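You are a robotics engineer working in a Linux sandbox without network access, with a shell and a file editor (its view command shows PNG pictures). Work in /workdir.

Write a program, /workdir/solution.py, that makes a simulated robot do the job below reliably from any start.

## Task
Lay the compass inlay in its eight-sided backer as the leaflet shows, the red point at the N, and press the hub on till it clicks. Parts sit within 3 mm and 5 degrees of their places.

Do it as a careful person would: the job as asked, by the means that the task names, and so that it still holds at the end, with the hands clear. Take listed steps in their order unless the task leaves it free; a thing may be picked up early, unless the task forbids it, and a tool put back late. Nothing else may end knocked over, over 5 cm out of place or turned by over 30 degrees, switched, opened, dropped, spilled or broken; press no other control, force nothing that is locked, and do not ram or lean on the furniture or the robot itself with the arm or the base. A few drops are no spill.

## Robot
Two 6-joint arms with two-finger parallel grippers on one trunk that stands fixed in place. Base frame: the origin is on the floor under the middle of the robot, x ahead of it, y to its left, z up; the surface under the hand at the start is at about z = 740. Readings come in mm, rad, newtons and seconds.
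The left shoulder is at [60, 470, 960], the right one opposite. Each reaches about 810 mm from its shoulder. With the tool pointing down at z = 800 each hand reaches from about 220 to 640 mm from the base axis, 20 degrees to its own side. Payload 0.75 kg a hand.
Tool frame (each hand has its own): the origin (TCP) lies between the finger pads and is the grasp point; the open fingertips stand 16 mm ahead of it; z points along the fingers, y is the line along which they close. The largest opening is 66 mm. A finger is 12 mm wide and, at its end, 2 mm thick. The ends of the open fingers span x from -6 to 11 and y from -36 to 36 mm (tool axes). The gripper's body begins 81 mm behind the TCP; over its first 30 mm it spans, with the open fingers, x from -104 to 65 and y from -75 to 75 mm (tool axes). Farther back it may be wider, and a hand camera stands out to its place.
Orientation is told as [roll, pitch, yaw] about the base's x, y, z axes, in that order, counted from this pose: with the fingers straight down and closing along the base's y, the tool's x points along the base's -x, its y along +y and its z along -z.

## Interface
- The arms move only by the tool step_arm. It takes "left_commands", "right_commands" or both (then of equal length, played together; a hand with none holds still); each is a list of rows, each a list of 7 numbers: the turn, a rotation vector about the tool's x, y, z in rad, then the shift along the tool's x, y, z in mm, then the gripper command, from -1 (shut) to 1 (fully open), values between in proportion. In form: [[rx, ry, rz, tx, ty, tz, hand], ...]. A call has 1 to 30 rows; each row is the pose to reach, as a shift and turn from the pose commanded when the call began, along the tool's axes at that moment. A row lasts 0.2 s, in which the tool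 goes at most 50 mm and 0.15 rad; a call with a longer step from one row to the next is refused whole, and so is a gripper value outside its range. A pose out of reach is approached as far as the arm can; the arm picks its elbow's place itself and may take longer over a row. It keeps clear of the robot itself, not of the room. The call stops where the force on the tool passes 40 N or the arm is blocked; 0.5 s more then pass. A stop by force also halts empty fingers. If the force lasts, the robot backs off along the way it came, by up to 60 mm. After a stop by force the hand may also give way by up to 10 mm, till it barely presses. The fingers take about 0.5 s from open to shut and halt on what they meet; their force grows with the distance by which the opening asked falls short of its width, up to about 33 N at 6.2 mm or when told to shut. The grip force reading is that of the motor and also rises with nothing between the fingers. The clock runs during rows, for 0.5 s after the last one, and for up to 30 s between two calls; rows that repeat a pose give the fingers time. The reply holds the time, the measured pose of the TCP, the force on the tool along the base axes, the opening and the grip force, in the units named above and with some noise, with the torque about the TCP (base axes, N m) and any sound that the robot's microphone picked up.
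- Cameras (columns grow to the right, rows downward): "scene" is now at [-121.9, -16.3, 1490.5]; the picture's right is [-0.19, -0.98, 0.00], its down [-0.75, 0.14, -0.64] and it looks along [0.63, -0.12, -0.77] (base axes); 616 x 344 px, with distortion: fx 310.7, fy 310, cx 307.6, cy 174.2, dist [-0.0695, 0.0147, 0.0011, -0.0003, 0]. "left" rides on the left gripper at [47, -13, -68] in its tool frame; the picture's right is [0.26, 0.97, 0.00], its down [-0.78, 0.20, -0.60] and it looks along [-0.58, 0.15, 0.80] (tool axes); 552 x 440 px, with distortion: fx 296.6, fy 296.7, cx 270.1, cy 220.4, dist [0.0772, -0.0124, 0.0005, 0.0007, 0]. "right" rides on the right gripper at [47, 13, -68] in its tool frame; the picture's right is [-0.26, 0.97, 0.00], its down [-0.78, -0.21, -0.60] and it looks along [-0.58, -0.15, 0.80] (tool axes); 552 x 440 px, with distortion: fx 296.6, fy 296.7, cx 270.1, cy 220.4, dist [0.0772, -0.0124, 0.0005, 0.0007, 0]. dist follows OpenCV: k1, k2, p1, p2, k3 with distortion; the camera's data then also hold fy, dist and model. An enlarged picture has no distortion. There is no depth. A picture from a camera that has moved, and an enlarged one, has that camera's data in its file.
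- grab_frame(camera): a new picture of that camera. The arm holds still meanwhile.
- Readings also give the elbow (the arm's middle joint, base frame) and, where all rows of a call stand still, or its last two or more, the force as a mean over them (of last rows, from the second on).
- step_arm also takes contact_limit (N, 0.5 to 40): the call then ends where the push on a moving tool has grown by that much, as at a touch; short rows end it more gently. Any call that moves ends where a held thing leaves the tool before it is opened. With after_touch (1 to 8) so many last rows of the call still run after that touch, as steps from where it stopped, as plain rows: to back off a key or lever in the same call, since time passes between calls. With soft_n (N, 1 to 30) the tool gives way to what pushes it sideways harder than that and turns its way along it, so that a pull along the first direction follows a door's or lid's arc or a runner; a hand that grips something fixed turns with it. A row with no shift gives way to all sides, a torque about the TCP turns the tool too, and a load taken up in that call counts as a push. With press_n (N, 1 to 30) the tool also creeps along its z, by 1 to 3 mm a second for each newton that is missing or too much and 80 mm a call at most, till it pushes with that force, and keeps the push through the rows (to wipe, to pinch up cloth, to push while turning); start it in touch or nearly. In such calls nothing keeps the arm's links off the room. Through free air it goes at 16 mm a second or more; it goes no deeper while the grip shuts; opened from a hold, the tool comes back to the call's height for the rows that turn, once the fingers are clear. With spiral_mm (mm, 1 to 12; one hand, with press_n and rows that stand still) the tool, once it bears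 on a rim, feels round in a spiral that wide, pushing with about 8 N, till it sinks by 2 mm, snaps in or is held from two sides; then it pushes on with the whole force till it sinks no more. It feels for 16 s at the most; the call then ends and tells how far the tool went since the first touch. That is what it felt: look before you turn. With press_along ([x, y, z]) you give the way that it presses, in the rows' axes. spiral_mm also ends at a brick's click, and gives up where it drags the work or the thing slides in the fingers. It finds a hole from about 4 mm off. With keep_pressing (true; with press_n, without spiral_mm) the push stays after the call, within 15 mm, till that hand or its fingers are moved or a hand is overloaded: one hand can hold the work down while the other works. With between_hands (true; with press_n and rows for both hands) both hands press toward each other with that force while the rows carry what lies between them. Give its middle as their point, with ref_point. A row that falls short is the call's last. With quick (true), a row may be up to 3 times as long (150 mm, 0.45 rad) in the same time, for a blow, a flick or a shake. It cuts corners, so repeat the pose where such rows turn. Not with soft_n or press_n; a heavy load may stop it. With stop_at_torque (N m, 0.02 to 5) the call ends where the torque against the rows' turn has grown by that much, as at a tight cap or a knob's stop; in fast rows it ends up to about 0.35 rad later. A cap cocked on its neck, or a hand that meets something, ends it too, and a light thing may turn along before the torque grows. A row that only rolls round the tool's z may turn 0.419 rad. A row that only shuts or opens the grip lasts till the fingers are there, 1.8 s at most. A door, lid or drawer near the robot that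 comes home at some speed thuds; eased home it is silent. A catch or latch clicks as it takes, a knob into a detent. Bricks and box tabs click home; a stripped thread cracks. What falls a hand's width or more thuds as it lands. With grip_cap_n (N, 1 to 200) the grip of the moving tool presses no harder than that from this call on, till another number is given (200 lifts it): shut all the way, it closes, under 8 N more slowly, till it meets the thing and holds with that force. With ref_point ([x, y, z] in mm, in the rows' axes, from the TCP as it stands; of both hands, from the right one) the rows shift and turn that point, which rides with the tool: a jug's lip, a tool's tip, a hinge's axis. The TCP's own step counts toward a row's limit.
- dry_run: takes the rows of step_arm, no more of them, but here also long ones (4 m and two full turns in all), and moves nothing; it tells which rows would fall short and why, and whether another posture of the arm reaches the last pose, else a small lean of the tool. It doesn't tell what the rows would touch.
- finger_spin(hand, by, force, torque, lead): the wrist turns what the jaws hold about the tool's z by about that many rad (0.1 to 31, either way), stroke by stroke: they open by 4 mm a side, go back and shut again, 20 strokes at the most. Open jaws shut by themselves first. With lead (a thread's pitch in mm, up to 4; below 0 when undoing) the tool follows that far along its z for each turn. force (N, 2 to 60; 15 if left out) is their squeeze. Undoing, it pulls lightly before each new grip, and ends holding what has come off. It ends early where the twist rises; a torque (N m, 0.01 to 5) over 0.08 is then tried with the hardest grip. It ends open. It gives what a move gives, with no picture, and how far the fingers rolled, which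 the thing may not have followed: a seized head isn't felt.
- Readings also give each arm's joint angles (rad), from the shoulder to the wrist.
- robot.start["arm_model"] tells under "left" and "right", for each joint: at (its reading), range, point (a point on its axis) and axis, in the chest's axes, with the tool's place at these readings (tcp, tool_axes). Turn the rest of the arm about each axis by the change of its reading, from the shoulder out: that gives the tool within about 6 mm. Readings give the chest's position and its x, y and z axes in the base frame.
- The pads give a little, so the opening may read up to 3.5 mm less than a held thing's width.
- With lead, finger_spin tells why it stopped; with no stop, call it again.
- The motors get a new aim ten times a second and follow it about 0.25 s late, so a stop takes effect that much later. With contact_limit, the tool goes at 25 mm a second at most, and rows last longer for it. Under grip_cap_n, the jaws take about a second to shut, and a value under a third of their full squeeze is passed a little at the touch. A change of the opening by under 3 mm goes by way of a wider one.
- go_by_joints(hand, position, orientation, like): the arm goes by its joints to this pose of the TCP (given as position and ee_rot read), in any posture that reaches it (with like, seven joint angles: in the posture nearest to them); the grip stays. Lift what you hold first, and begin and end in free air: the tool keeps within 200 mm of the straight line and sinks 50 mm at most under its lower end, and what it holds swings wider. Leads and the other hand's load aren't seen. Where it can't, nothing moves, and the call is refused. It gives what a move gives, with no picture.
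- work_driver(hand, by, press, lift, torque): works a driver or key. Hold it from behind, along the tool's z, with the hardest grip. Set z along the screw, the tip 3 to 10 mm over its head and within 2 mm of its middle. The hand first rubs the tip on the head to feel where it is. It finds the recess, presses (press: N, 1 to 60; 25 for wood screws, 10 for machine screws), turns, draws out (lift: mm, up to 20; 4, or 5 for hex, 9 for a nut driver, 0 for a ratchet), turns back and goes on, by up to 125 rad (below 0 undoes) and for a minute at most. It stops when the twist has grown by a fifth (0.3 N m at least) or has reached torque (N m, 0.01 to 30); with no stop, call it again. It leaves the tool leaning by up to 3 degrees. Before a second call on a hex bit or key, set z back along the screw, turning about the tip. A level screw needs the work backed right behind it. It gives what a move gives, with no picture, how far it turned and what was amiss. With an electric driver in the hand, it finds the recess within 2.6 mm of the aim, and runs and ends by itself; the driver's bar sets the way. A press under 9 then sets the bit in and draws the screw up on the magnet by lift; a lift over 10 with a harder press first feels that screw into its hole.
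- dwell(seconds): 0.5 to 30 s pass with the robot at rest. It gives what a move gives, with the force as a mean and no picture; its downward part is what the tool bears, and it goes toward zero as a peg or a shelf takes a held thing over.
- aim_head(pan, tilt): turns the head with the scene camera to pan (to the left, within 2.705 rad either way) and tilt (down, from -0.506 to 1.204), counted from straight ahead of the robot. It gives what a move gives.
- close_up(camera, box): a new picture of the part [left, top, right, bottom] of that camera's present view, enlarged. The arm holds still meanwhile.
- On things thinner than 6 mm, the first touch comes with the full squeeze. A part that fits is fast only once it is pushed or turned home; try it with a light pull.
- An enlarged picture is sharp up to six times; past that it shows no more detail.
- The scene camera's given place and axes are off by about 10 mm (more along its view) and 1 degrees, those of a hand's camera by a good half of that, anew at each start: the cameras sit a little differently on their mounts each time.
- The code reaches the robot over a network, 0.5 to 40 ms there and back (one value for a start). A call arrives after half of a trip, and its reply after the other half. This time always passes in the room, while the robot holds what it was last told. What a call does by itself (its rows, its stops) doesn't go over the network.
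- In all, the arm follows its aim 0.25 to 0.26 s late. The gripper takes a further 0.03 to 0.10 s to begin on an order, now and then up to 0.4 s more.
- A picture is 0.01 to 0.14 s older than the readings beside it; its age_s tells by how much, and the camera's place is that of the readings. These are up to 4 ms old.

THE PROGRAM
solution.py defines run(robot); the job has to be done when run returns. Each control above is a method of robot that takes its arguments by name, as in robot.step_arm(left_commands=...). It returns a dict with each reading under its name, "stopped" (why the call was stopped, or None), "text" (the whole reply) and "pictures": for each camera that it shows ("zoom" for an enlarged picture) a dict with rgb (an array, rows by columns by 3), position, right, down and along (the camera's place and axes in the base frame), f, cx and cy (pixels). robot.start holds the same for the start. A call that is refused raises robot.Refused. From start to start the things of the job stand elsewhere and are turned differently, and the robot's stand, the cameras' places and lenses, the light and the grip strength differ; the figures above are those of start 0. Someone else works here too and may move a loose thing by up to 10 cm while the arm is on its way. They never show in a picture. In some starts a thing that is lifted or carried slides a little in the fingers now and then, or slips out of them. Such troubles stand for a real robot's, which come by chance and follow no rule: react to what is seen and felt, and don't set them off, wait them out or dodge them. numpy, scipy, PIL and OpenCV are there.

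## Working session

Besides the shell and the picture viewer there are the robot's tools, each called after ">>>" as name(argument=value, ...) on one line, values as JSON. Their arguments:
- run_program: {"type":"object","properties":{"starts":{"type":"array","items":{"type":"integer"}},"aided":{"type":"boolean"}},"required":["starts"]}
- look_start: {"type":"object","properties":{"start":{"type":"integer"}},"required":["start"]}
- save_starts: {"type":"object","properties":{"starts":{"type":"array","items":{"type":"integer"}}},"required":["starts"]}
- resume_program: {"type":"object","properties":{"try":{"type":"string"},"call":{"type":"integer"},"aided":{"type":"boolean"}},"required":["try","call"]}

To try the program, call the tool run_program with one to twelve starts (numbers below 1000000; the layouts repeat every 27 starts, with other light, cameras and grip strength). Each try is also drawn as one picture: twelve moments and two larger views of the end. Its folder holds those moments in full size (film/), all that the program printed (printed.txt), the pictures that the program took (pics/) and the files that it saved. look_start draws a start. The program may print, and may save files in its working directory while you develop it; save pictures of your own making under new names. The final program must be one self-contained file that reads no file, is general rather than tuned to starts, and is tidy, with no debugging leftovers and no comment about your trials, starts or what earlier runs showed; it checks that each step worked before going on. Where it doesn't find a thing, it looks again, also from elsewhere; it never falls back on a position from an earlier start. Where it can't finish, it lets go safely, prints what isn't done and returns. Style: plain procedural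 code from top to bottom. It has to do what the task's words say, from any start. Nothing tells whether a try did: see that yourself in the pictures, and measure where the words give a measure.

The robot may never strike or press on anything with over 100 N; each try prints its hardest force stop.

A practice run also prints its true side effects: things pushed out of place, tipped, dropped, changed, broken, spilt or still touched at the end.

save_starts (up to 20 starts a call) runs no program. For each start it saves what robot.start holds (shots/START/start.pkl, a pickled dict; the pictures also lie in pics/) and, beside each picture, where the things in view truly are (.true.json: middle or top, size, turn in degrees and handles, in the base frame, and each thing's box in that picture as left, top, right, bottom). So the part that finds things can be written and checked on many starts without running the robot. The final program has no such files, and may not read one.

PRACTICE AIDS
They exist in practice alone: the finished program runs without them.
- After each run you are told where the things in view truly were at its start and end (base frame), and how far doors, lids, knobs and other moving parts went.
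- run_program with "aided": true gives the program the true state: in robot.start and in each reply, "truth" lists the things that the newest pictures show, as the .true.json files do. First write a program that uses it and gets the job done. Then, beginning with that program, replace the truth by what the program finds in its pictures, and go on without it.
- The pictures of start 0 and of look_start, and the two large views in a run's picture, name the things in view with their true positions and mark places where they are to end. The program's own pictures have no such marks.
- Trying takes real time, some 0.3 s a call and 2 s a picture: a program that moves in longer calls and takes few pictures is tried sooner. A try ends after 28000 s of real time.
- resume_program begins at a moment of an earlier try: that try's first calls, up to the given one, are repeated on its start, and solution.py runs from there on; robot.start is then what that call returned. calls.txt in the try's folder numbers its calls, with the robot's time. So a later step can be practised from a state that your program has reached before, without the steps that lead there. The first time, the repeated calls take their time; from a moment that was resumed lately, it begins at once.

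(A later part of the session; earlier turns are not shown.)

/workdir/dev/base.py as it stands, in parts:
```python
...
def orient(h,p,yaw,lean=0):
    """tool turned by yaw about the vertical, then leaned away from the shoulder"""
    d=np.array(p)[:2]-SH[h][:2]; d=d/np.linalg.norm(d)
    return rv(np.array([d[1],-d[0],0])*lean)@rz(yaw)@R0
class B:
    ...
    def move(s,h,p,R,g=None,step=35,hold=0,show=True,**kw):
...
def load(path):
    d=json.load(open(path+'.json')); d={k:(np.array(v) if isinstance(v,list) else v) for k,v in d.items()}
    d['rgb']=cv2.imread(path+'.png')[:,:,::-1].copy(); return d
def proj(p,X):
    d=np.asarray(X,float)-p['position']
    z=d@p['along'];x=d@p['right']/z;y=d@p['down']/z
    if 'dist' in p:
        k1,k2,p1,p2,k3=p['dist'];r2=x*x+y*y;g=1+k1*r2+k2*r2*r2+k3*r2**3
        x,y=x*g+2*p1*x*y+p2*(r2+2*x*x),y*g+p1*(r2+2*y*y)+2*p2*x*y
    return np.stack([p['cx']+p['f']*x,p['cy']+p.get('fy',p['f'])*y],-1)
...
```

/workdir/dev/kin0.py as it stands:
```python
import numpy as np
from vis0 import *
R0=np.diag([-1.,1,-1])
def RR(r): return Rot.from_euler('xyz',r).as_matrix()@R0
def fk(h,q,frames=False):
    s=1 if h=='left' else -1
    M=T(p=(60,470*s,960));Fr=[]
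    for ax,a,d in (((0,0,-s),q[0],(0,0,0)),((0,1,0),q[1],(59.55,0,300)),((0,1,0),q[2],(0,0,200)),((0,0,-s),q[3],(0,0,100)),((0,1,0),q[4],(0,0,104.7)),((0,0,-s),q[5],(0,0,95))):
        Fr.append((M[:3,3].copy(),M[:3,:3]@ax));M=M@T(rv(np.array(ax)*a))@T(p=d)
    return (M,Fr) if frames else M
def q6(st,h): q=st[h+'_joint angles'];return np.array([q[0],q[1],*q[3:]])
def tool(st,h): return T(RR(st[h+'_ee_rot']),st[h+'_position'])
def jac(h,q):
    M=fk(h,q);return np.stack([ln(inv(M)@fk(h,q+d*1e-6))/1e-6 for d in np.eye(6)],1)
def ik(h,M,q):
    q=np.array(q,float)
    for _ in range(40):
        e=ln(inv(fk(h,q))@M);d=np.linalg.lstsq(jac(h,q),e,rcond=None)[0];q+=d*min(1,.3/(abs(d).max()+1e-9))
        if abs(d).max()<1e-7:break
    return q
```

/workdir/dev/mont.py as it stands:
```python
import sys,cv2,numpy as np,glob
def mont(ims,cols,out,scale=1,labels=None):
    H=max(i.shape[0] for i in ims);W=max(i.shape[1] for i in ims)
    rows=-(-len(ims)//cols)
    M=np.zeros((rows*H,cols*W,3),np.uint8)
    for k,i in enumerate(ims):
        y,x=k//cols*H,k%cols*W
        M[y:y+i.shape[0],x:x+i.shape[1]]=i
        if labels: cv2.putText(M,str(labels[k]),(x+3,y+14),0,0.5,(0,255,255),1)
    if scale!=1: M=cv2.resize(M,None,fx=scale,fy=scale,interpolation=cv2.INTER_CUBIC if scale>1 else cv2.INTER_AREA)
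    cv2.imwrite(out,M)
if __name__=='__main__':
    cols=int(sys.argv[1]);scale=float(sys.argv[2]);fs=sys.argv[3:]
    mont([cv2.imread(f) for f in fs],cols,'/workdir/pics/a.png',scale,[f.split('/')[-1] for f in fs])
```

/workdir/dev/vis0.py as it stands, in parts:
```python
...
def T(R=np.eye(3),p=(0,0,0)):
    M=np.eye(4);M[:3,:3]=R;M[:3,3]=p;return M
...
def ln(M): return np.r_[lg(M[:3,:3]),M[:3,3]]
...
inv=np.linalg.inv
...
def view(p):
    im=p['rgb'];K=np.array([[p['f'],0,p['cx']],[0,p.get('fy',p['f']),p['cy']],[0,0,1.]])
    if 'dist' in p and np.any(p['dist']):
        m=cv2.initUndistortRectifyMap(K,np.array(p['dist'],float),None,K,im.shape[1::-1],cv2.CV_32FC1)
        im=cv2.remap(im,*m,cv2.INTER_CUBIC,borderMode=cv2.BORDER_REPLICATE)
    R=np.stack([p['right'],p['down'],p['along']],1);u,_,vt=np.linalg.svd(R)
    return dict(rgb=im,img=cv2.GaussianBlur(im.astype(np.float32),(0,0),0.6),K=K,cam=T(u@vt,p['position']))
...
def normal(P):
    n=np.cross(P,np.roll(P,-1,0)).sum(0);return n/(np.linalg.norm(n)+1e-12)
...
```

View /workdir/runs/010_start0/pics/000_scene.png

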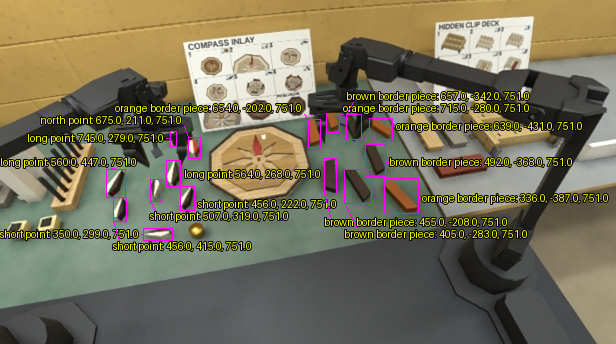

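```bash
cd /workdir && ls runs/006_start0/pics runs/008_start0/pics runs/004_start0/pics runs/005_start0/pics| head -150; cat runs/009_start0/printed.txt | head -30; cat dev/cal5.py dev/cal4.py
```

```text
runs/004_start0/pics:
000_left.json
000_left.png
000_right.json
000_right.png
000_scene.json
000_scene.png
005_scene.json
005_scene.png
006_zoom.json
006_zoom.png
008_right.json
008_right.png
009_scene.json
009_scene.png
013_right.json
013_right.png
014_scene.json
014_scene.png
018_right.json
018_right.png
019_scene.json
019_scene.png
020_zoom.json
020_zoom.png
024_zoom.json
024_zoom.png
026_right.json
026_right.png
028_right.json
028_right.png
029_zoom.json
029_zoom.png
039_right.json
039_right.png
040_zoom.json
040_zoom.png

runs/005_start0/pics:
000_left.json
000_left.png
000_right.json
000_right.png
000_scene.json
000_scene.png
005_scene.json
005_scene.png
008_right.json
008_right.png
011_right.json
011_right.png
012_zoom.json
012_zoom.png
018_right.json
018_right.png
019_zoom.json
019_zoom.png
023_zoom.json
023_zoom.png

runs/006_start0/pics:
000_left.json
000_left.png
000_right.json
000_right.png
000_scene.json
000_scene.png
005_scene.json
005_scene.png
006_zoom.json
006_zoom.png
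007_zoom.json
007_zoom.png
008_zoom.json
008_zoom.png
009_zoom.json
009_zoom.png
010_zoom.json
010_zoom.png
013_left.json
013_left.png
017_left.json
017_left.png
020_left.json
020_left.png
024_left.json
024_left.png
027_left.json
027_left.png
031_left.json
031_left.png
035_left.json
035_left.png
038_left.json
038_left.png
042_left.json
042_left.png
045_left.json
045_left.png
048_left.json
048_left.png
050_left.json
050_left.png
053_left.json
053_left.png
055_left.json
055_left.png
063_right.json
063_right.png
066_right.json
066_right.png
070_right.json
070_right.png
074_right.json
074_right.png
077_right.json
077_right.png
081_right.json
081_right.png

runs/008_start0/pics:
000_left.json
000_left.png
000_right.json
000_right.png
000_scene.json
000_scene.png
007_left.json
007_left.png
009_left.json
009_left.png
011_left.json
011_left.png
014_left.json
014_left.png
016_left.json
016_left.png
022_right.json
022_right.png
024_right.json
024_right.png
026_right.json
026_right.png
029_right.json
029_right.png
031_right.json
031_right.png
ramp2 [ 1. -1. -1. -1. -1. -1.] [ 0.9  8.3 -3.3 -5.   0.6 -0.9]
ramp8 [-1. -1.  1.  1. -1. -1.] [-3.9  2.2 15.9  5.  -6.  -5.5]
Traceback (most recent call last):
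  File "solution.py", line 28, in run
    qm=play(Q,mode);print(mode,np.sign(d),(qm-qt)*1000)
  File "solution.py", line 14, in play
    C=inv(fk(h,qc));b.last=robot.step_arm(left_commands=[[*ln(C@fk(h,q)),1] for q in Q]);qc=Q[-1].copy()
                           ~~~~~~~~~~~~~~^^^^^^^^^^^^^^^^^^^^^^^^^^^^^^^^^^^^^^^^^^^^^^^
Refused: row 4 steps farther than a row can; nothing moved
import sys; sys.path.insert(0,'/workdir/dev')
from kin0 import *
from mont import mont
import pickle
np.set_printoptions(suppress=True,precision=2,linewidth=200)
g=dict(zt=16,xa=-2,xb=8,t0=2,xa1=-8,xb1=18,t1=14,xb2=18,xb3=8,y0=0,y1=0);keys=list(g)
ps=dict(zt=.3,y0=1,y1=1)
def fingers(g,w):
    F=[];zb=-15
    for sg in(1,-1):
        a=np.array([(g['xa'],g['y0'],g['zt']),(g['xb'],g['y0'],g['zt']),(g['xb3'],g['t0'],g['zt']),(g['xa'],g['t0'],g['zt'])],float)
        b=np.array([(g['xa1'],g['y1'],zb),(g['xb1'],g['y1'],zb),(g['xb2'],g['t1'],zb),(g['xa1'],g['t1'],zb)],float)
        a[:,1]=(a[:,1]+w/2)*sg;b[:,1]=(b[:,1]+w/2)*sg
        if sg<0:a,b=a[::-1],b[::-1]
        F+=[([np.array([b[i],b[(i+1)%4],a[(i+1)%4],a[i]])],'finger') for i in range(4)]+[([a],'finger'),([b[::-1]],'finger')]
    return F
D=[];M0=[]
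NOM={}
for h in('left','right'):
    ms=[]
    for s in range(20):
        st=pickle.load(open(f'shots/{s}/start.pkl','rb'));ms.append(ln(inv(tool(st,h))@view(st['pictures'][h])['cam']))
    NOM[h]=ex(np.mean(ms,0));print(h,np.mean(ms,0).round(4).tolist(),np.std(ms,0))
for s in range(20):
    st=pickle.load(open(f'shots/{s}/start.pkl','rb'))
    for h in('left','right'):
        v=view(st['pictures'][h]);D.append((len(M0),v,66))
        if s in(0,3,4):
            for L in pickle.load(open(f'runs/008_start{s}/log.pkl','rb')):
                if L['cam']==h and L['state'][h+'_width']>20: D.append((len(M0),view(L['pic']),L['state'][h+'_width']))
        M0.append(inv(NOM[h]))
X=np.zeros((len(M0),6))
def MM(i,x): return ex(np.r_[x[:3],0,0,0])@M0[i]@T(p=x[3:])
for R in (30,20,12,8,5,4,3,2,2):
    NP=len(keys)+X.size;H=np.zeros((NP,NP));b=np.zeros(NP);stt=[]
    for i,v,w in D:
        F=fingers(g,w);M=MM(i,X[i]);lab,cols,first=render(v,[(F,M)]);e,t,u,nn,dc=samples(v,F,M,lab,cols,1,None,3)
        A,B,I=edges(F);k=(A[e,2]>0)|(B[e,2]>0);k&=(A[e]+t[:,None]*(B-A)[e])[:,2]>-8;e,t,u,nn,dc=e[k],t[k],u[k],nn[k],dc[k]
        off,ok,_=measure(v,u,nn,dc,R);P=A[e]+t[:,None]*(B-A)[e]
        f=lambda M,P:((pj(v['K'],ap(M,P))-u)*nn).sum(1)
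        J=np.zeros((len(e),len(keys)+6))
        for k,kk in enumerate(keys):
            A2,B2,_=edges(fingers({**g,kk:g[kk]+1e-4},w));J[:,k]=f(M,A2[e]+t[:,None]*(B2-A2)[e])/1e-4
        for k in range(6): J[:,len(keys)+k]=f(MM(i,X[i]+np.eye(6)[k]*1e-5),P)/1e-5
        wt=ok/(1+(off/(R*.4))**2)**2/2**2;idx=np.r_[np.arange(len(keys)),len(keys)+6*i+np.arange(6)]
        H[np.ix_(idx,idx)]+=J.T@(wt[:,None]*J);b[idx]+=J.T@(wt*off);stt+=list(off[ok])
    sg=np.r_[[ps.get(k,3) for k in keys],np.tile([.007]*3+[3]*3,len(M0))]
    H+=np.diag(1/sg**2);b[len(keys):]-=X.ravel()/sg[len(keys):]**2;b[0]-=(g['zt']-16)/.3**2
    d=np.linalg.solve(H,b)
    for k,kk in enumerate(keys): g[kk]+=d[k]
    X+=d[len(keys):].reshape(-1,6);print(R,len(stt),np.median(np.abs(stt)))
print({k:round(float(g[k]),2) for k in keys},np.sqrt(np.diag(inv(H)))[:len(keys)+18])
print(np.c_[np.degrees(X[:,:3]),X[:,3:]][:12],X.mean(0),X.std(0),X[::2].mean(0),X[1::2].mean(0))
mont([draw(v,[(fingers(g,w),MM(i,X[i]))],s=1.1) for i,v,w in D[1:13:2]+D[10:16]],3,'pics/a.png')
import sys; sys.path.insert(0,'/workdir/dev')
from kin0 import *
import pickle
from scipy.optimize import least_squares
np.set_printoptions(suppress=True,precision=2,linewidth=200)
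log=pickle.load(open('runs/006_start0/log.pkl','rb'))
g,names,X,C=pickle.load(open('dev/cal3.pkl','rb'))
L=[l for i,l in enumerate(log[6:]) if i not in (0,4,6)]
for h in('left','right'):
    D=[(q6(l['state'],h),view(l['pic'])['cam'],c) for l,c in zip(L,C[1:]) if l['cam']==h]
    def res(x,pr=False):
        r=[]
        for q,cr,ct in D:
            m=inv(fk(h,q))@cr
            dq=x[:6].copy();dq[1]+=x[12]*np.sin(q[1]+.2)+x[13]*np.sin(q[1]+q[2]);dq[2]+=x[14]*np.sin(q[1]+q[2]);dq[4]+=x[15]*np.sin(q[1]+q[2]+q[4])
            P=fk(h,q+dq)@m@ex(x[6:12]);e=np.r_[np.degrees(lg(ct[:3,:3]@P[:3,:3].T)),ct[:3,3]-P[:3,3]]
            if pr: print(q,e)
            r+=list(e/[.2,.2,.2,.7,.7,.7])
        return np.r_[r,x/np.r_[[.05]*6,[.01]*3,[4]*3,[.02]*4]]
    s=least_squares(res,np.zeros(16),x_scale=np.r_[[.01]*9,[1]*3,[.01]*4]);res(s.x,True);print(h,np.degrees(s.x[:6]),np.degrees(s.x[6:9]),s.x[9:12],np.degrees(s.x[12:]))
```

```bash
cd /workdir && python3 dev/mont.py 3 1 runs/006_start0/pics/013_left.png runs/006_start0/pics/020_left.png runs/006_start0/pics/035_left.png runs/006_start0/pics/063_right.png runs/006_start0/pics/006_zoom.png runs/006_start0/pics/007_zoom.png; cat shots/0/pics/000_scene.true.json | head -c 1500; ls shots/0/pics; cat runs/006_start0/printed.txt | head -5; ls runs/006_start0
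```

```text
{"time_s": 0.0, "things": [{"name": "north point", "centre": [675.0, 211.0, 751.0], "size": [33.0, 92.0, 22.0], "yaw": -83.0, "tilt": 0, "foot_top_z": [740.0, 762.0], "box": [188, 137, 200, 158]}, {"name": "long point", "centre": [564.0, 268.0, 751.0], "size": [33.0, 92.0, 22.0], "yaw": -93.0, "tilt": 0, "foot_top_z": [740.0, 762.0], "box": [166, 160, 180, 186]}, {"name": "long point", "centre": [745.0, 279.0, 751.0], "size": [33.0, 92.0, 22.0], "yaw": -95.0, "tilt": 0, "foot_top_z": [740.0, 762.0], "box": [170, 131, 176, 146]}, {"name": "long point", "centre": [560.0, 447.0, 751.0], "size": [33.0, 92.0, 22.0], "yaw": -107.0, "tilt": 0, "foot_top_z": [740.0, 762.0], "box": [106, 169, 125, 197]}, {"name": "short point", "centre": [456.0, 222.0, 751.0], "size": [26.0, 68.0, 22.0], "yaw": -113.0, "tilt": 0, "foot_top_z": [740.0, 762.0], "box": [180, 186, 194, 210]}, {"name": "short point", "centre": [507.0, 319.0, 751.0], "size": [26.0, 68.0, 22.0], "yaw": 92.0, "tilt": 0, "foot_top_z": [740.0, 762.0], "box": [150, 179, 161, 201]}, {"name": "short point", "centre": [350.0, 299.0, 751.0], "size": [26.0, 68.0, 22.0], "yaw": -4.0, "tilt": 0, "foot_top_z": [740.0, 762.0], "box": [143, 228, 172, 240]}, {"name": "short point", "centre": [456.0, 415.0, 751.0], "size": [26.0, 68.0, 22.0], "yaw": -94.0, "tilt": 0, "foot_top_z": [740.0, 762.0], "box": [113, 197, 126, 221]}, {"name": "brown border piece", "centre": [455.0, -208.0, 751.0], "size": [123.0, 32.0, 22.0], "yaw": 167.0, "tilt": 000_left.json
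000_left.png
000_left.true.json
000_right.json
000_right.png
000_right.true.json
000_scene.json
000_scene.png
000_scene.true.json
left t 1.9 pos [ 333.1  419.5 1049. ] err [ 3.1 -0.5 -1. ] [-0.3 -0.1  0.1] F [2.3, -0.2, 1.0] w 66.0 0.1 q [0.18, -0.269, 0.0, 1.894, 0.005, 1.515, 0.18] None []
right t 3.9 pos [ 332.4 -418.8 1048.5] err [ 2.4  1.2 -1.5] [ 0.2 -0.3 -0.2] F [2.1, 1.6, 0.3] w 65.7 0.1 q [0.183, -0.272, 0.0, 1.899, 0.003, 1.511, 0.187] None []
left t 10.0 pos [574.2 287.8 809.8] err [-0.5 -0.4 -0.2] [-0.1 -0.1  0.2] F [-4.3, 1.8, -0.6] w 66.0 0.1 q [0.34, 0.846, 0.0, 1.082, 0.002, 1.213, -1.859] None []
left t 13.7 pos [540.1 283.2 810.5] err [-0.8 -0.9  0.5] [-0.1  0.1 -0.5] F [5.7, -2.1, -0.8] w 66.0 0.1 q [0.37, 0.738, 0.0, 1.286, 0.002, 1.119, -0.339] None []
left t 17.3 pos [542.7 250.2 810.6] err [0.1 0.1 0.6] [ 0.1 -0.1  0.3] F [-3.9, 2.6, -0.1] w 66.0 0.0 q [0.428, 0.789, 0.0, 1.189, -0.002, 1.162, 1.232] None []
calls.txt
film
film.png
log.pkl
pics
printed.txt
solution.py
```

View /workdir/pics/a.png

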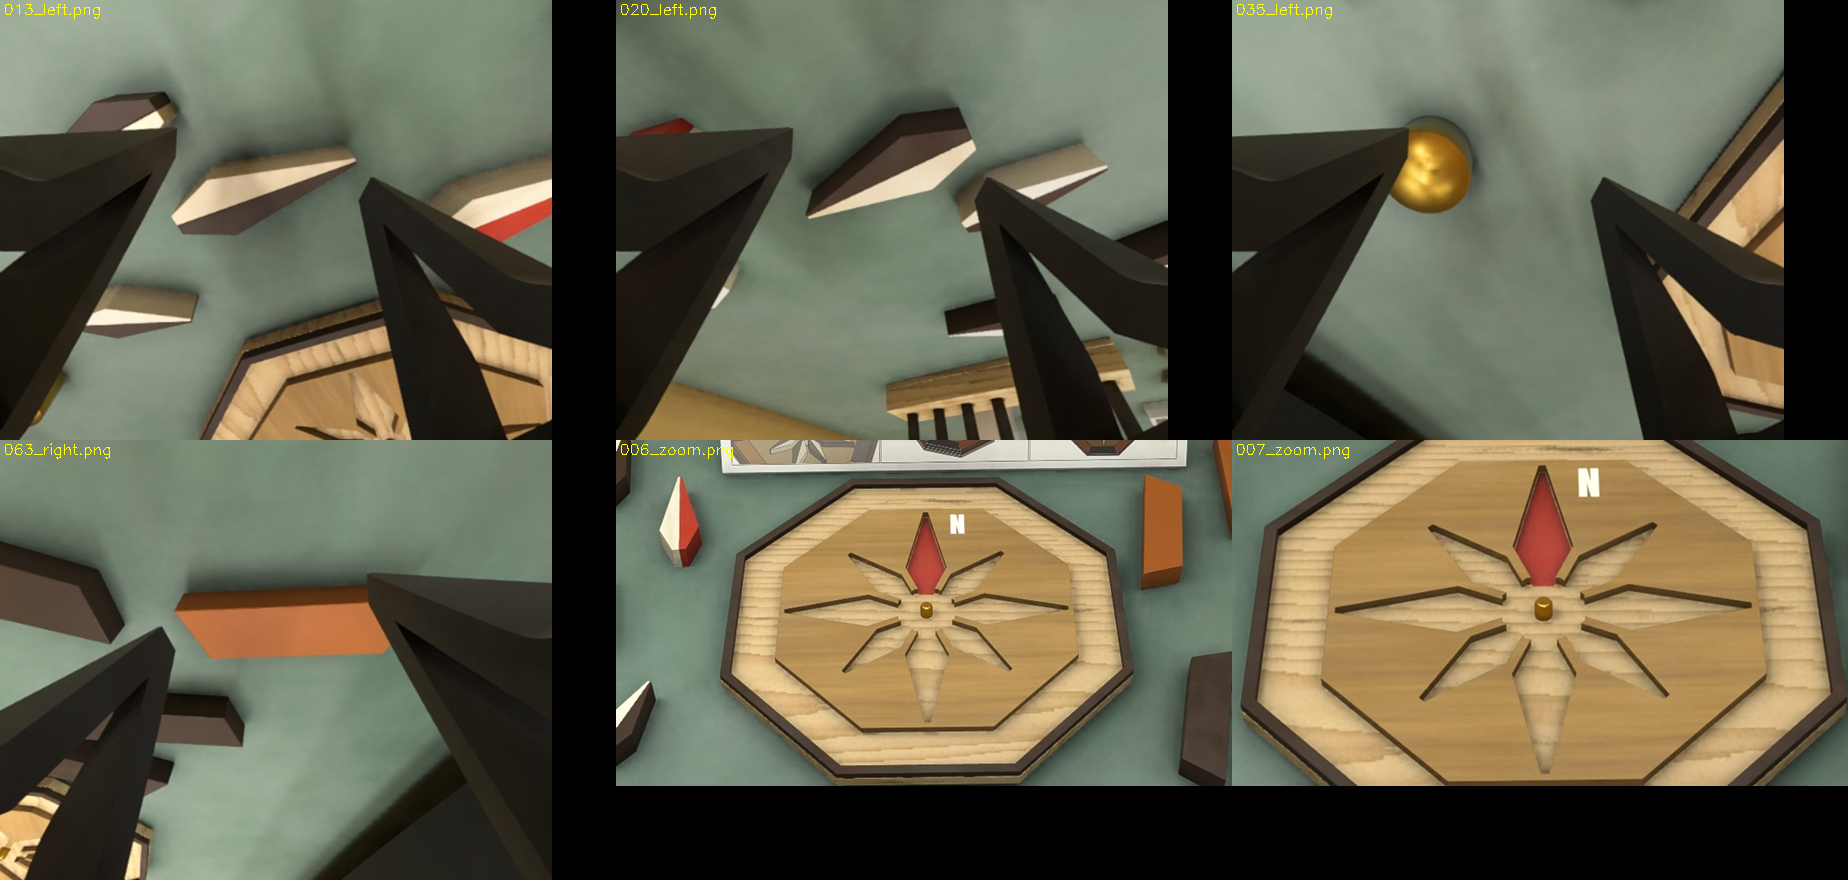

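```bash
cd /workdir && cat > dev/lay.py <<'E'
import sys; sys.path.insert(0,'/workdir/dev')
from base import *
from mont import mont
ims=[]
for s in map(int,sys.argv[1:]):
    p=load(f'shots/{s}/pics/000_scene')
    res=2.6
    gx=np.arange(900,150,-res);gy=np.arange(700,-700,-res)
    X=np.stack([gx[:,None]+0*gy[None],gy[None]+0*gx[:,None],755+0*gx[:,None]*gy[None]],-1)
    uv=proj(p,X).astype(np.float32);im=cv2.remap(p['rgb'],uv[...,0],uv[...,1],cv2.INTER_CUBIC)[:,:,::-1].copy()
    P=lambda x,y:(int((700-y)/res),int((900-x)/res))
    for sy in(470,-470):
        cv2.circle(im,P(60,sy),int(597/res),(0,255,255),1);cv2.circle(im,P(60,sy),int(720/res),(0,128,255),1)
    seen={}
    for c in('scene','left','right'):
        for t in json.load(open(f'shots/{s}/pics/000_{c}.true.json'))['things']: seen[tuple(t['centre'])]=t
    for t in seen.values():
        x,y,_=t['centre'];a=np.radians(t['yaw']);R=np.array([[np.cos(a),-np.sin(a)],[np.sin(a),np.cos(a)]])
        w,l=t['size'][:2]
        pts=np.array([(-w/2,-l/2),(w/2,-l/2),(w/2,l/2),(-w/2,l/2)] if 'point' not in t['name'] else [(0,-l/2),(w/2,-l*.2),(0,l/2),(-w/2,-l*.2)])@R.T+[x,y]
        cv2.polylines(im,[np.array([P(*q) for q in pts])],True,(255,0,255),1)
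    ims.append(im)
mont(ims,3,'pics/a.png',1,sys.argv[1:])
E
python3 dev/lay.py 0 1 2 3 4 5 6 7 8 9 10 11
```

```text
(no output)
```

View /workdir/pics/a.png

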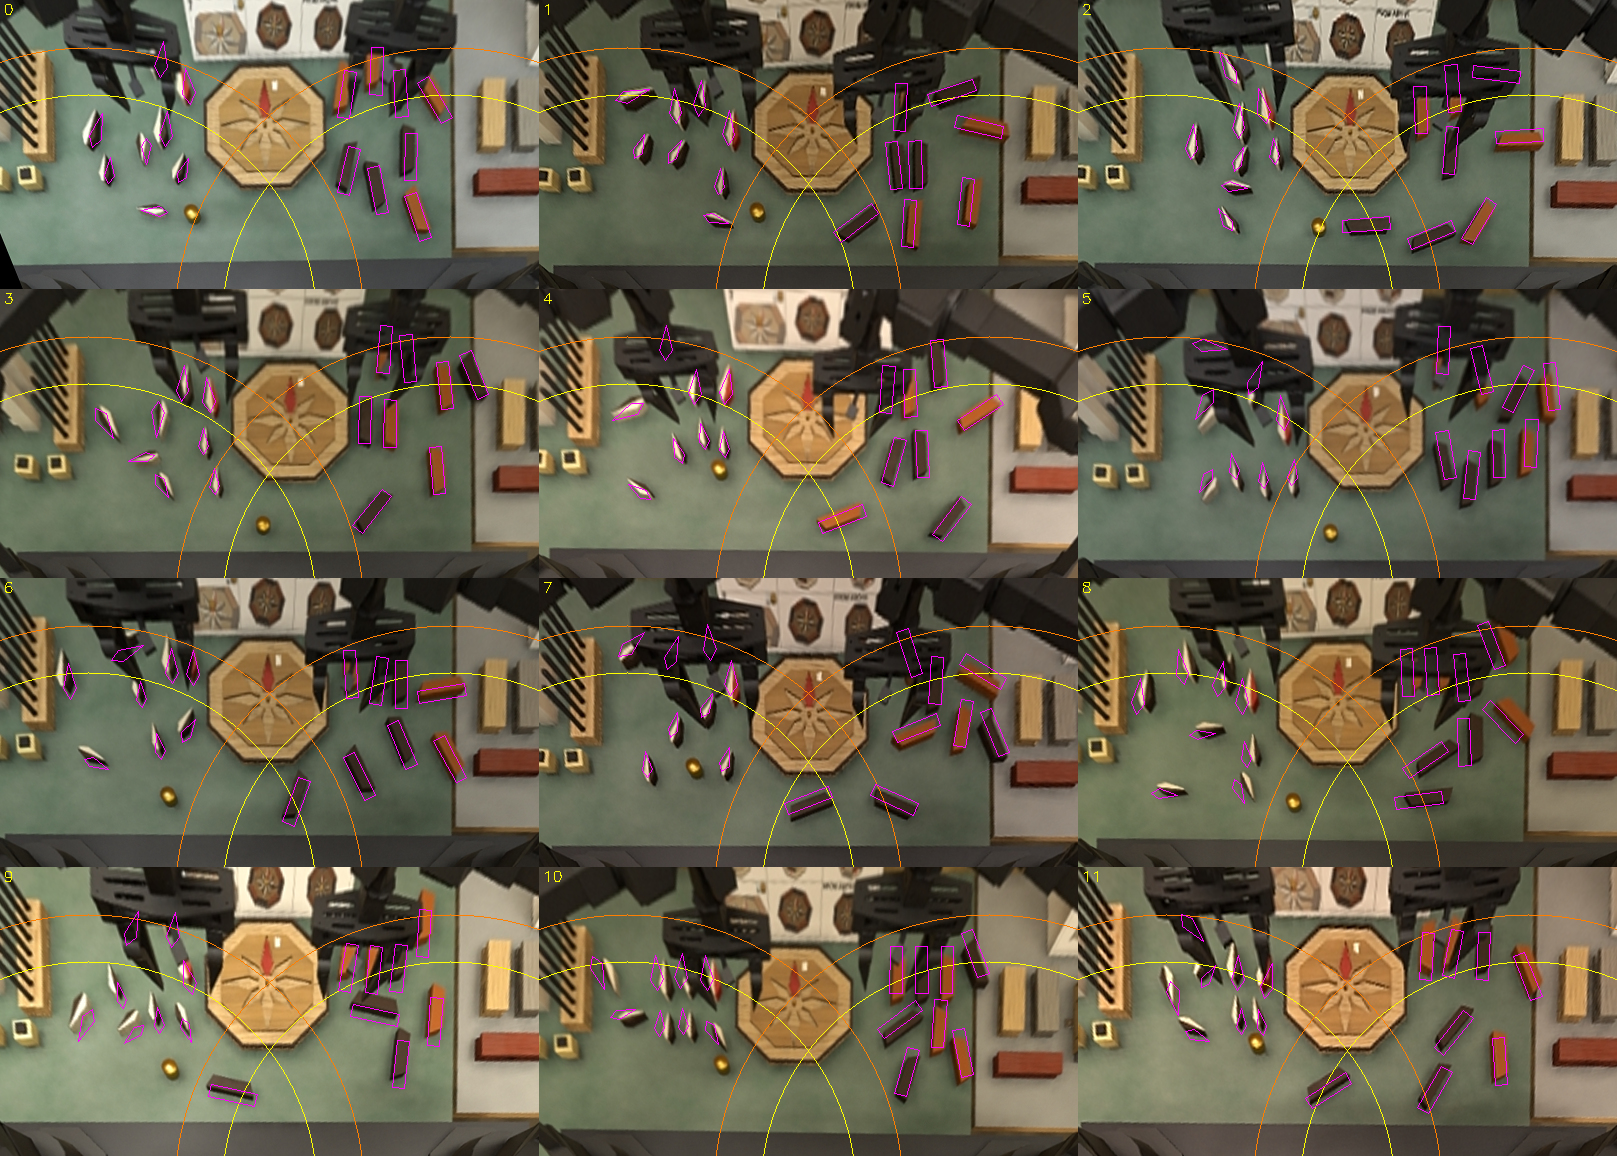

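```bash
cd /workdir && cat > solution.py <<'E'
import sys; sys.path.insert(0,'/workdir/dev')
from base import B,orient
from kin0 import *
import pickle
def run(robot):
    b=B(robot);h='left';rng=np.random.default_rng(0);rec=[]
    b.move('right',[330,-420,1050],R0,show=False)
    C=T(orient(h,[400,190],-0.3,0),[400,190,860])
    b.last=robot.go_by_joints(hand=h,position=list(C[:3,3]),orientation=[0,0,-0.3])
    q0=ik(h,C,q6(b.last,h));qc=q0.copy()
    def play(Q,tag):
        nonlocal qc
        C=inv(fk(h,qc));b.last=robot.step_arm(left_commands=[[*ln(C@fk(h,q)),1] for q in Q]);qc=Q[-1].copy()
        qm=ik(h,tool(b.last,h),qc);rec.append((tag,np.array(Q),qm,b.last['t'],q6(b.last,h)));return qm
    f=np.array([3,17,-8,4,4,3])*1e-3
    for trial in range(12):
        for mode in ('ramp2','ramp8','ramp20','dither','dither2','dither3'):
            d=rng.choice([-1,1],6)*rng.uniform(.03,.05,6)
            qt=q0+rng.normal(size=6)*.003
            play([qc+(qt+d-qc)*k for k in (.33,.66,1)],'away')
            if mode=='ramp2': Q=[qt+d*.5,qt]
            if mode=='ramp8': Q=[qt+d*k for k in (.7,.45,.3,.2,.12,.06,.02,0)]
            if mode=='ramp20': Q=[qt+d*k for k in np.linspace(.95,0,20)]
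            if mode=='dither': Q=[qt+d*.5,qt]+[qt+f*a*(-1)**i for i,a in enumerate(np.linspace(2.6,.6,20))]+[qt]
            if mode=='dither2': Q=[qt+d*.5,qt]+[qt+f*a*(-1)**(i//2) for i,a in enumerate(np.linspace(2,.6,24))]+[qt]
            if mode=='dither3': Q=[qt+d*.5,qt]+[qt+f*a*(-1)**i for i,a in enumerate(np.linspace(2.6,.6,8))]+[qt]
            qm=play(Q,mode)
    # slow staircase, to see single slips
    for j in range(6):
        for sg in (1,-1,1):
            for k in range(14):
                d=np.zeros(6);d[j]=sg*(.004 if j in(1,2) else .002);play([qc+d],f'stair{j}')
    pickle.dump(rec,open('log.pkl','wb'))
E
```

```text
(no output)
```

>>> run_program(starts=[0])

```text
start 0: the program ran to its end; ended at 528 s after 398 calls; force stops 0; side effects: none; picture: runs/011_start0/film.png
truly, at the start (base frame, mm): north point middle [675.0, 211.0, 751.0], turned -83.0 degrees; long point middle [564.0, 268.0, 751.0], turned -93.0 degrees; long point middle [745.0, 279.0, 751.0], turned -95.0 degrees; long point middle [560.0, 447.0, 751.0], turned -107.0 degrees; short point middle [456.0, 222.0, 751.0], turned -113.0 degrees; short point middle [507.0, 319.0, 751.0], turned 92.0 degrees; short point middle [350.0, 299.0, 751.0], turned -4.0 degrees; short point middle [456.0, 415.0, 751.0], turned -94.0 degrees; brown border piece middle [455.0, -208.0, 751.0], turned 167.0 degrees; orange border piece middle [715.0, -280.0, 751.0], turned -2.0 degrees; brown border piece middle [492.0, -368.0, 751.0], turned -1.0 degrees; orange border piece middle [639.0, -431.0, 751.0], turned 31.0 degrees; brown border piece middle [405.0, -283.0, 751.0], turned 11.0 degrees; orange border piece middle [654.0, -202.0, 751.0], turned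 -8.0 degrees; brown border piece middle [657.0, -342.0, 751.0], turned 3.0 degrees; orange border piece middle [336.0, -387.0, 751.0], turned -161.0 degrees
truly, at the end (base frame, mm): north point middle [675.0, 211.0, 751.0], turned -83.0 degrees; long point middle [564.0, 268.0, 751.0], turned -93.0 degrees; long point middle [745.0, 279.0, 751.0], turned -95.0 degrees; long point middle [560.0, 447.0, 751.0], turned -107.0 degrees; short point middle [413.0, 196.0, 751.0], turned -113.0 degrees; short point middle [507.0, 319.0, 751.0], turned 92.0 degrees; short point middle [350.0, 299.0, 751.0], turned -4.0 degrees; short point middle [456.0, 415.0, 751.0], turned -94.0 degrees; brown border piece middle [455.0, -208.0, 751.0], turned 167.0 degrees; orange border piece middle [715.0, -280.0, 751.0], turned -2.0 degrees; brown border piece middle [492.0, -368.0, 751.0], turned -1.0 degrees; orange border piece middle [639.0, -431.0, 751.0], turned 31.0 degrees; brown border piece middle [405.0, -283.0, 751.0], turned 11.0 degrees; orange border piece middle [654.0, -202.0, 751.0], turned -8.0 degrees; brown border piece middle [657.0, -342.0, 751.0], turned 3.0 degrees; orange border piece middle [336.0, -387.0, 751.0], turned -161.0 degrees
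```

```bash
cd /workdir && cat > dev/an11.py <<'E'
import sys; sys.path.insert(0,'/workdir/dev')
from kin0 import *
import pickle
np.set_printoptions(suppress=True,precision=1,linewidth=220)
rec=pickle.load(open('runs/011_start0/log.pkl','rb'))
for mode in ('ramp2','ramp8','ramp20','dither','dither2','dither3'):
    D=[(np.sign(Q[-1]-Q[0]),(qm-Q[-1])*1e3,Q[-1]) for t,Q,qm,_,_ in rec if t==mode]
    S=np.array([d[0] for d in D]);E=np.array([d[1] for d in D]);res=E.copy()
    out=[]
    for j in range(6):
        for s in(1,-1):
            k=S[:,j]==s;out.append('%5.1f±%3.1f'%(E[k,j].mean(),E[k,j].std()));res[k,j]-=E[k,j].mean()
    J=jac('left',D[0][2]);M=fk('left',D[0][2])
    print(mode.ljust(8),' '.join(out),'mm',((M[:3,:3]@J[3:]@res.T).T*1e-3).std(0).round(2))
for j in range(6):
    D=[(Q[-1],qm) for t,Q,qm,_,_ in rec if t==f'stair{j}']
    print(j,np.array([(qm-D[0][0])[j]*1e3 for q,qm in D]))
E
python3 dev/an11.py
```

```text
ramp2     -1.7±1.7   0.3±1.3   3.5±1.1  31.0±1.8  -0.3±1.2  16.7±2.4  -3.2±2.0   3.2±2.3  -3.8±2.9   2.9±1.8  -3.0±3.4   2.0±3.0 mm [0.3 0.6 0.5]
ramp8     -2.9±1.4   1.5±1.5   3.7±2.3  31.6±1.5   5.1±2.0  13.0±3.4  -2.4±2.3   3.4±2.7  -3.4±3.0   1.8±3.0  -0.4±4.3   1.3±2.2 mm [0.7 0.6 0.7]
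ramp20    -3.0±1.9   1.3±1.3   2.6±2.0  30.4±1.9   3.1±3.7  15.7±2.4  -3.9±1.4   3.4±2.0  -5.7±4.2   1.0±3.7  -3.9±1.0   0.5±2.0 mm [0.4 0.8 0.5]
dither    -0.4±0.8  -1.1±0.9  16.1±1.7  17.5±1.2   7.9±2.4   8.9±2.4  -1.5±0.9  -0.6±1.2  -2.4±2.7  -1.0±2.2  -2.3±0.8  -1.6±1.0 mm [0.3 0.5 0.6]
dither2   -1.2±0.7  -1.4±0.5  16.9±1.9  16.4±1.3  11.3±3.2   7.0±2.4  -1.1±0.7  -0.2±1.1  -1.8±3.9  -3.0±1.8  -1.2±1.4  -0.6±2.5 mm [0.7 0.7 0.6]
dither3   -0.4±0.5  -0.8±0.9  17.3±1.5  17.2±1.1   9.4±1.3   8.1±1.9   0.7±1.9  -1.4±1.2  -2.2±2.2  -2.9±2.0  -1.9±0.8  -1.0±2.0 mm [0.4 0.6 0.6]
0 [-3.  -3.  -0.2  0.   0.9  4.5  4.8  9.3 10.1 13.6 13.9 16.2 17.9 18.4 18.5 19.  19.  18.7 15.7 14.9 11.6 11.5 10.   6.7  3.6  1.   0.3  0.2  0.3 -0.4 -0.4 -0.4  1.7  5.   7.2  7.4 10.1 12.6 16.3 16.7 20.4 20.5]
1 [10.5 11.6 11.5 17.3 18.5 21.2 30.6 33.  34.1 41.6 43.3 45.1 53.2 54.7 54.9 55.  54.8 54.9 54.2 54.5 54.1 53.5 42.6 41.5 40.8 32.4 29.7 29.3 29.3 29.2 29.2 28.8 28.9 28.3 28.  32.3 36.  41.2 41.1 49.7 51.  54.7]
2 [ 6.1 10.3 12.1 13.6 22.5 24.6 25.2 32.  36.2 37.  48.9 51.4 52.3 60.8 60.5 60.9 57.1 49.  48.9 45.3 34.8 30.5 25.6 24.5 23.7 19.  15.  11.7 12.8 13.2 14.6 13.7 23.4 26.4 30.7 33.9 35.7 40.4 44.9 49.7 51.6 58.5]
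3 [-4.8 -1.6 -0.8  0.5  0.5  0.5  7.9 11.3 11.3 13.7 13.7 24.5 24.5 24.5 24.5 24.5 24.5 24.5 16.9 16.9 16.9 17.  11.1 11.1 11.1  2.   2.   2.   2.   2.   1.9  1.9  2.   6.5  7.9  7.9 11.3 11.3 11.3 19.9 21.1 21.8]
4 [-1.9  1.8  1.8  1.8  1.6  2.5  3.2  2.  11.3 13.7 15.  15.  14.2 18.5 18.2 21.2 21.2 23.7 15.3 15.6 15.7  2.5  2.   2.   2.2  2.2  2.5  2.5  2.7  3.   3.4  3.1  3.1  2.   4.1  3.8  3.2 13.  15.  17.7 17.1 16.8]
5 [-3.7 -3.6 -5.4 -5.2 -3.7 -3.7 -4.5 15.1 16.2 16.2 16.2 16.2 22.  22.  22.  22.2 22.  22.1 18.8 18.8 18.6 18.6 15.6 15.8 15.8  4.3  4.3  4.3  4.3  4.3  4.4  4.3  4.3  5.8  9.1  9.2  9.1  9.1 14.8 14.6 14.6 19.3]
```

```bash
cd /workdir && python3 - <<'E'
import sys; sys.path.insert(0,'/workdir/dev')
from kin0 import *
import pickle
np.set_printoptions(suppress=True,precision=3,linewidth=220)
g=pickle.load(open('dev/cal3.pkl','rb'))[0];print({k:round(float(v),2) for k,v in g.items()})
for h in('left','right'):
    ms=[]
    for s in range(20):
        st=pickle.load(open(f'shots/{s}/start.pkl','rb'));ms.append(ln(inv(tool(st,h))@view(st['pictures'][h])['cam']))
    print(np.mean(ms,0),np.std(ms,0))
print(st.keys());print({k:v for k,v in st['pictures']['scene'].items() if k!='rgb'})
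print(st['arm_model']['left'])
import scipy;print(cv2.__version__,np.__version__,scipy.__version__,sys.version)
E
cat runs/006_start0/pics/006_zoom.json
```

```text
{'lpr0': 22.96, 'lpw0': 6.91, 'lpr1': 47.0, 'lpw1': 16.94, 'lpr2': 113.48, 'lpw2': 1.9, 'spr0': 22.84, 'spw0': 6.04, 'spr1': 41.93, 'spw1': 13.43, 'spr2': 90.47, 'spw2': 1.92, 'hf': 11.68, 'hp': 17.04, 'hr': 16.91, 'ab': 157.88, 'ap': 117.55, 'ari': 150.54, 'aro': 157.86, 'pr': 4.97, 'ph': 20.06, 'lL': 91.5, 'lwt': 1.48, 'lxs': -20.28, 'lws': 16.52, 'lwh': 5.84, 'lk': -0.0, 'sL': 68.25, 'swt': 1.65, 'sxs': -13.88, 'sws': 13.01, 'swh': 4.98, 'sk': 0.01, 'H': 21.18, 'bW': 31.5, 'bL': 122.75, 'bl': 96.77, 'bH': 20.77, 'hubr': 18.56, 'hubh': 27.97, 'hubt': 32.0}
[ -0.544  -0.418   1.264  47.684 -12.694 -66.289] [0.001 0.001 0.001 0.86  0.258 0.662]
[ -0.448  -0.582   1.759  47.644  12.556 -67.955] [0.001 0.001 0.001 0.494 0.552 0.148]
dict_keys(['stopped', 'text', 't', 'left_position', 'left_ee_rot', 'left_wrist_force', 'left_ft_torque', 'left_width', 'left_grip_force', 'left_joint angles', 'left_elbow', 'right_position', 'right_ee_rot', 'right_wrist_force', 'right_ft_torque', 'right_width', 'right_grip_force', 'right_joint angles', 'right_elbow', 'chest position', 'chest axes', 'head pan, tilt', 'pictures', 'arm_model'])
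{'position': array([-122.2,  -19.4, 1491. ]), 'right': array([-0.222, -0.975,  0.   ]), 'down': array([-0.744,  0.169, -0.646]), 'along': array([ 0.63 , -0.143, -0.763]), 'f': 271.5, 'cx': 307.6, 'cy': 174.2, 'fy': 270.9, 'dist': array([-0.07 ,  0.015,  0.001, -0.   ,  0.   ]), 'model': 'radial', 'age_s': 0.041}
{'at': [0.72902, 0.20368, 0.0, 1.41965, 0.00017, 1.53345, 0.72536], 'range': [[-3.05433, 3.05433], [-1.81514, 1.22173], [0.0, 0.0], [0.03491, 3.10669], [-3.05433, 3.05433], [-1.8326, 2.19911], [-3.05433, 3.05433]], 'point': [[60.0, 470.0, -48.1], [60.0, 470.0, 0.0], [60.0, 470.0, 0.0], [148.8, 390.7, 281.8], [297.7, 257.7, 271.2], [372.2, 191.2, 266.0], [371.0, 192.2, 161.2]], 'axis': [[0.0, 0.0, -1.0], [0.6661, 0.7458, 0.0], [0.0, 0.0, 0.0], [0.6661, 0.7458, 0.0], [-0.7448, 0.6652, 0.0526], [0.6661, 0.7458, -0.0002], [0.0116, -0.01, 0.9999]], 'slides': [False, False, False, False, False, False, False], 'tcp': [370.0, 193.2, 66.3], 'tool_axes': [[-0.9999, 0.0029, 0.0108], [0.003, 0.9999, 0.01], [-0.0108, 0.01, -0.9999]]}
4.12.0 2.3.5 1.16.1 3.13.15 (main, Aug  5 2026, 12:25:43) [GCC 15.3.0]
{"position": [-115.9, 0.0, 1496.9], "right": [0.0004, -1.0, 0.0], "down": [-0.7182, -0.0003, -0.6959], "along": [0.6959, 0.0002, -0.7182], "f": 1260.4, "cx": 324.7, "cy": 145.6, "age_s": 0.031}
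```

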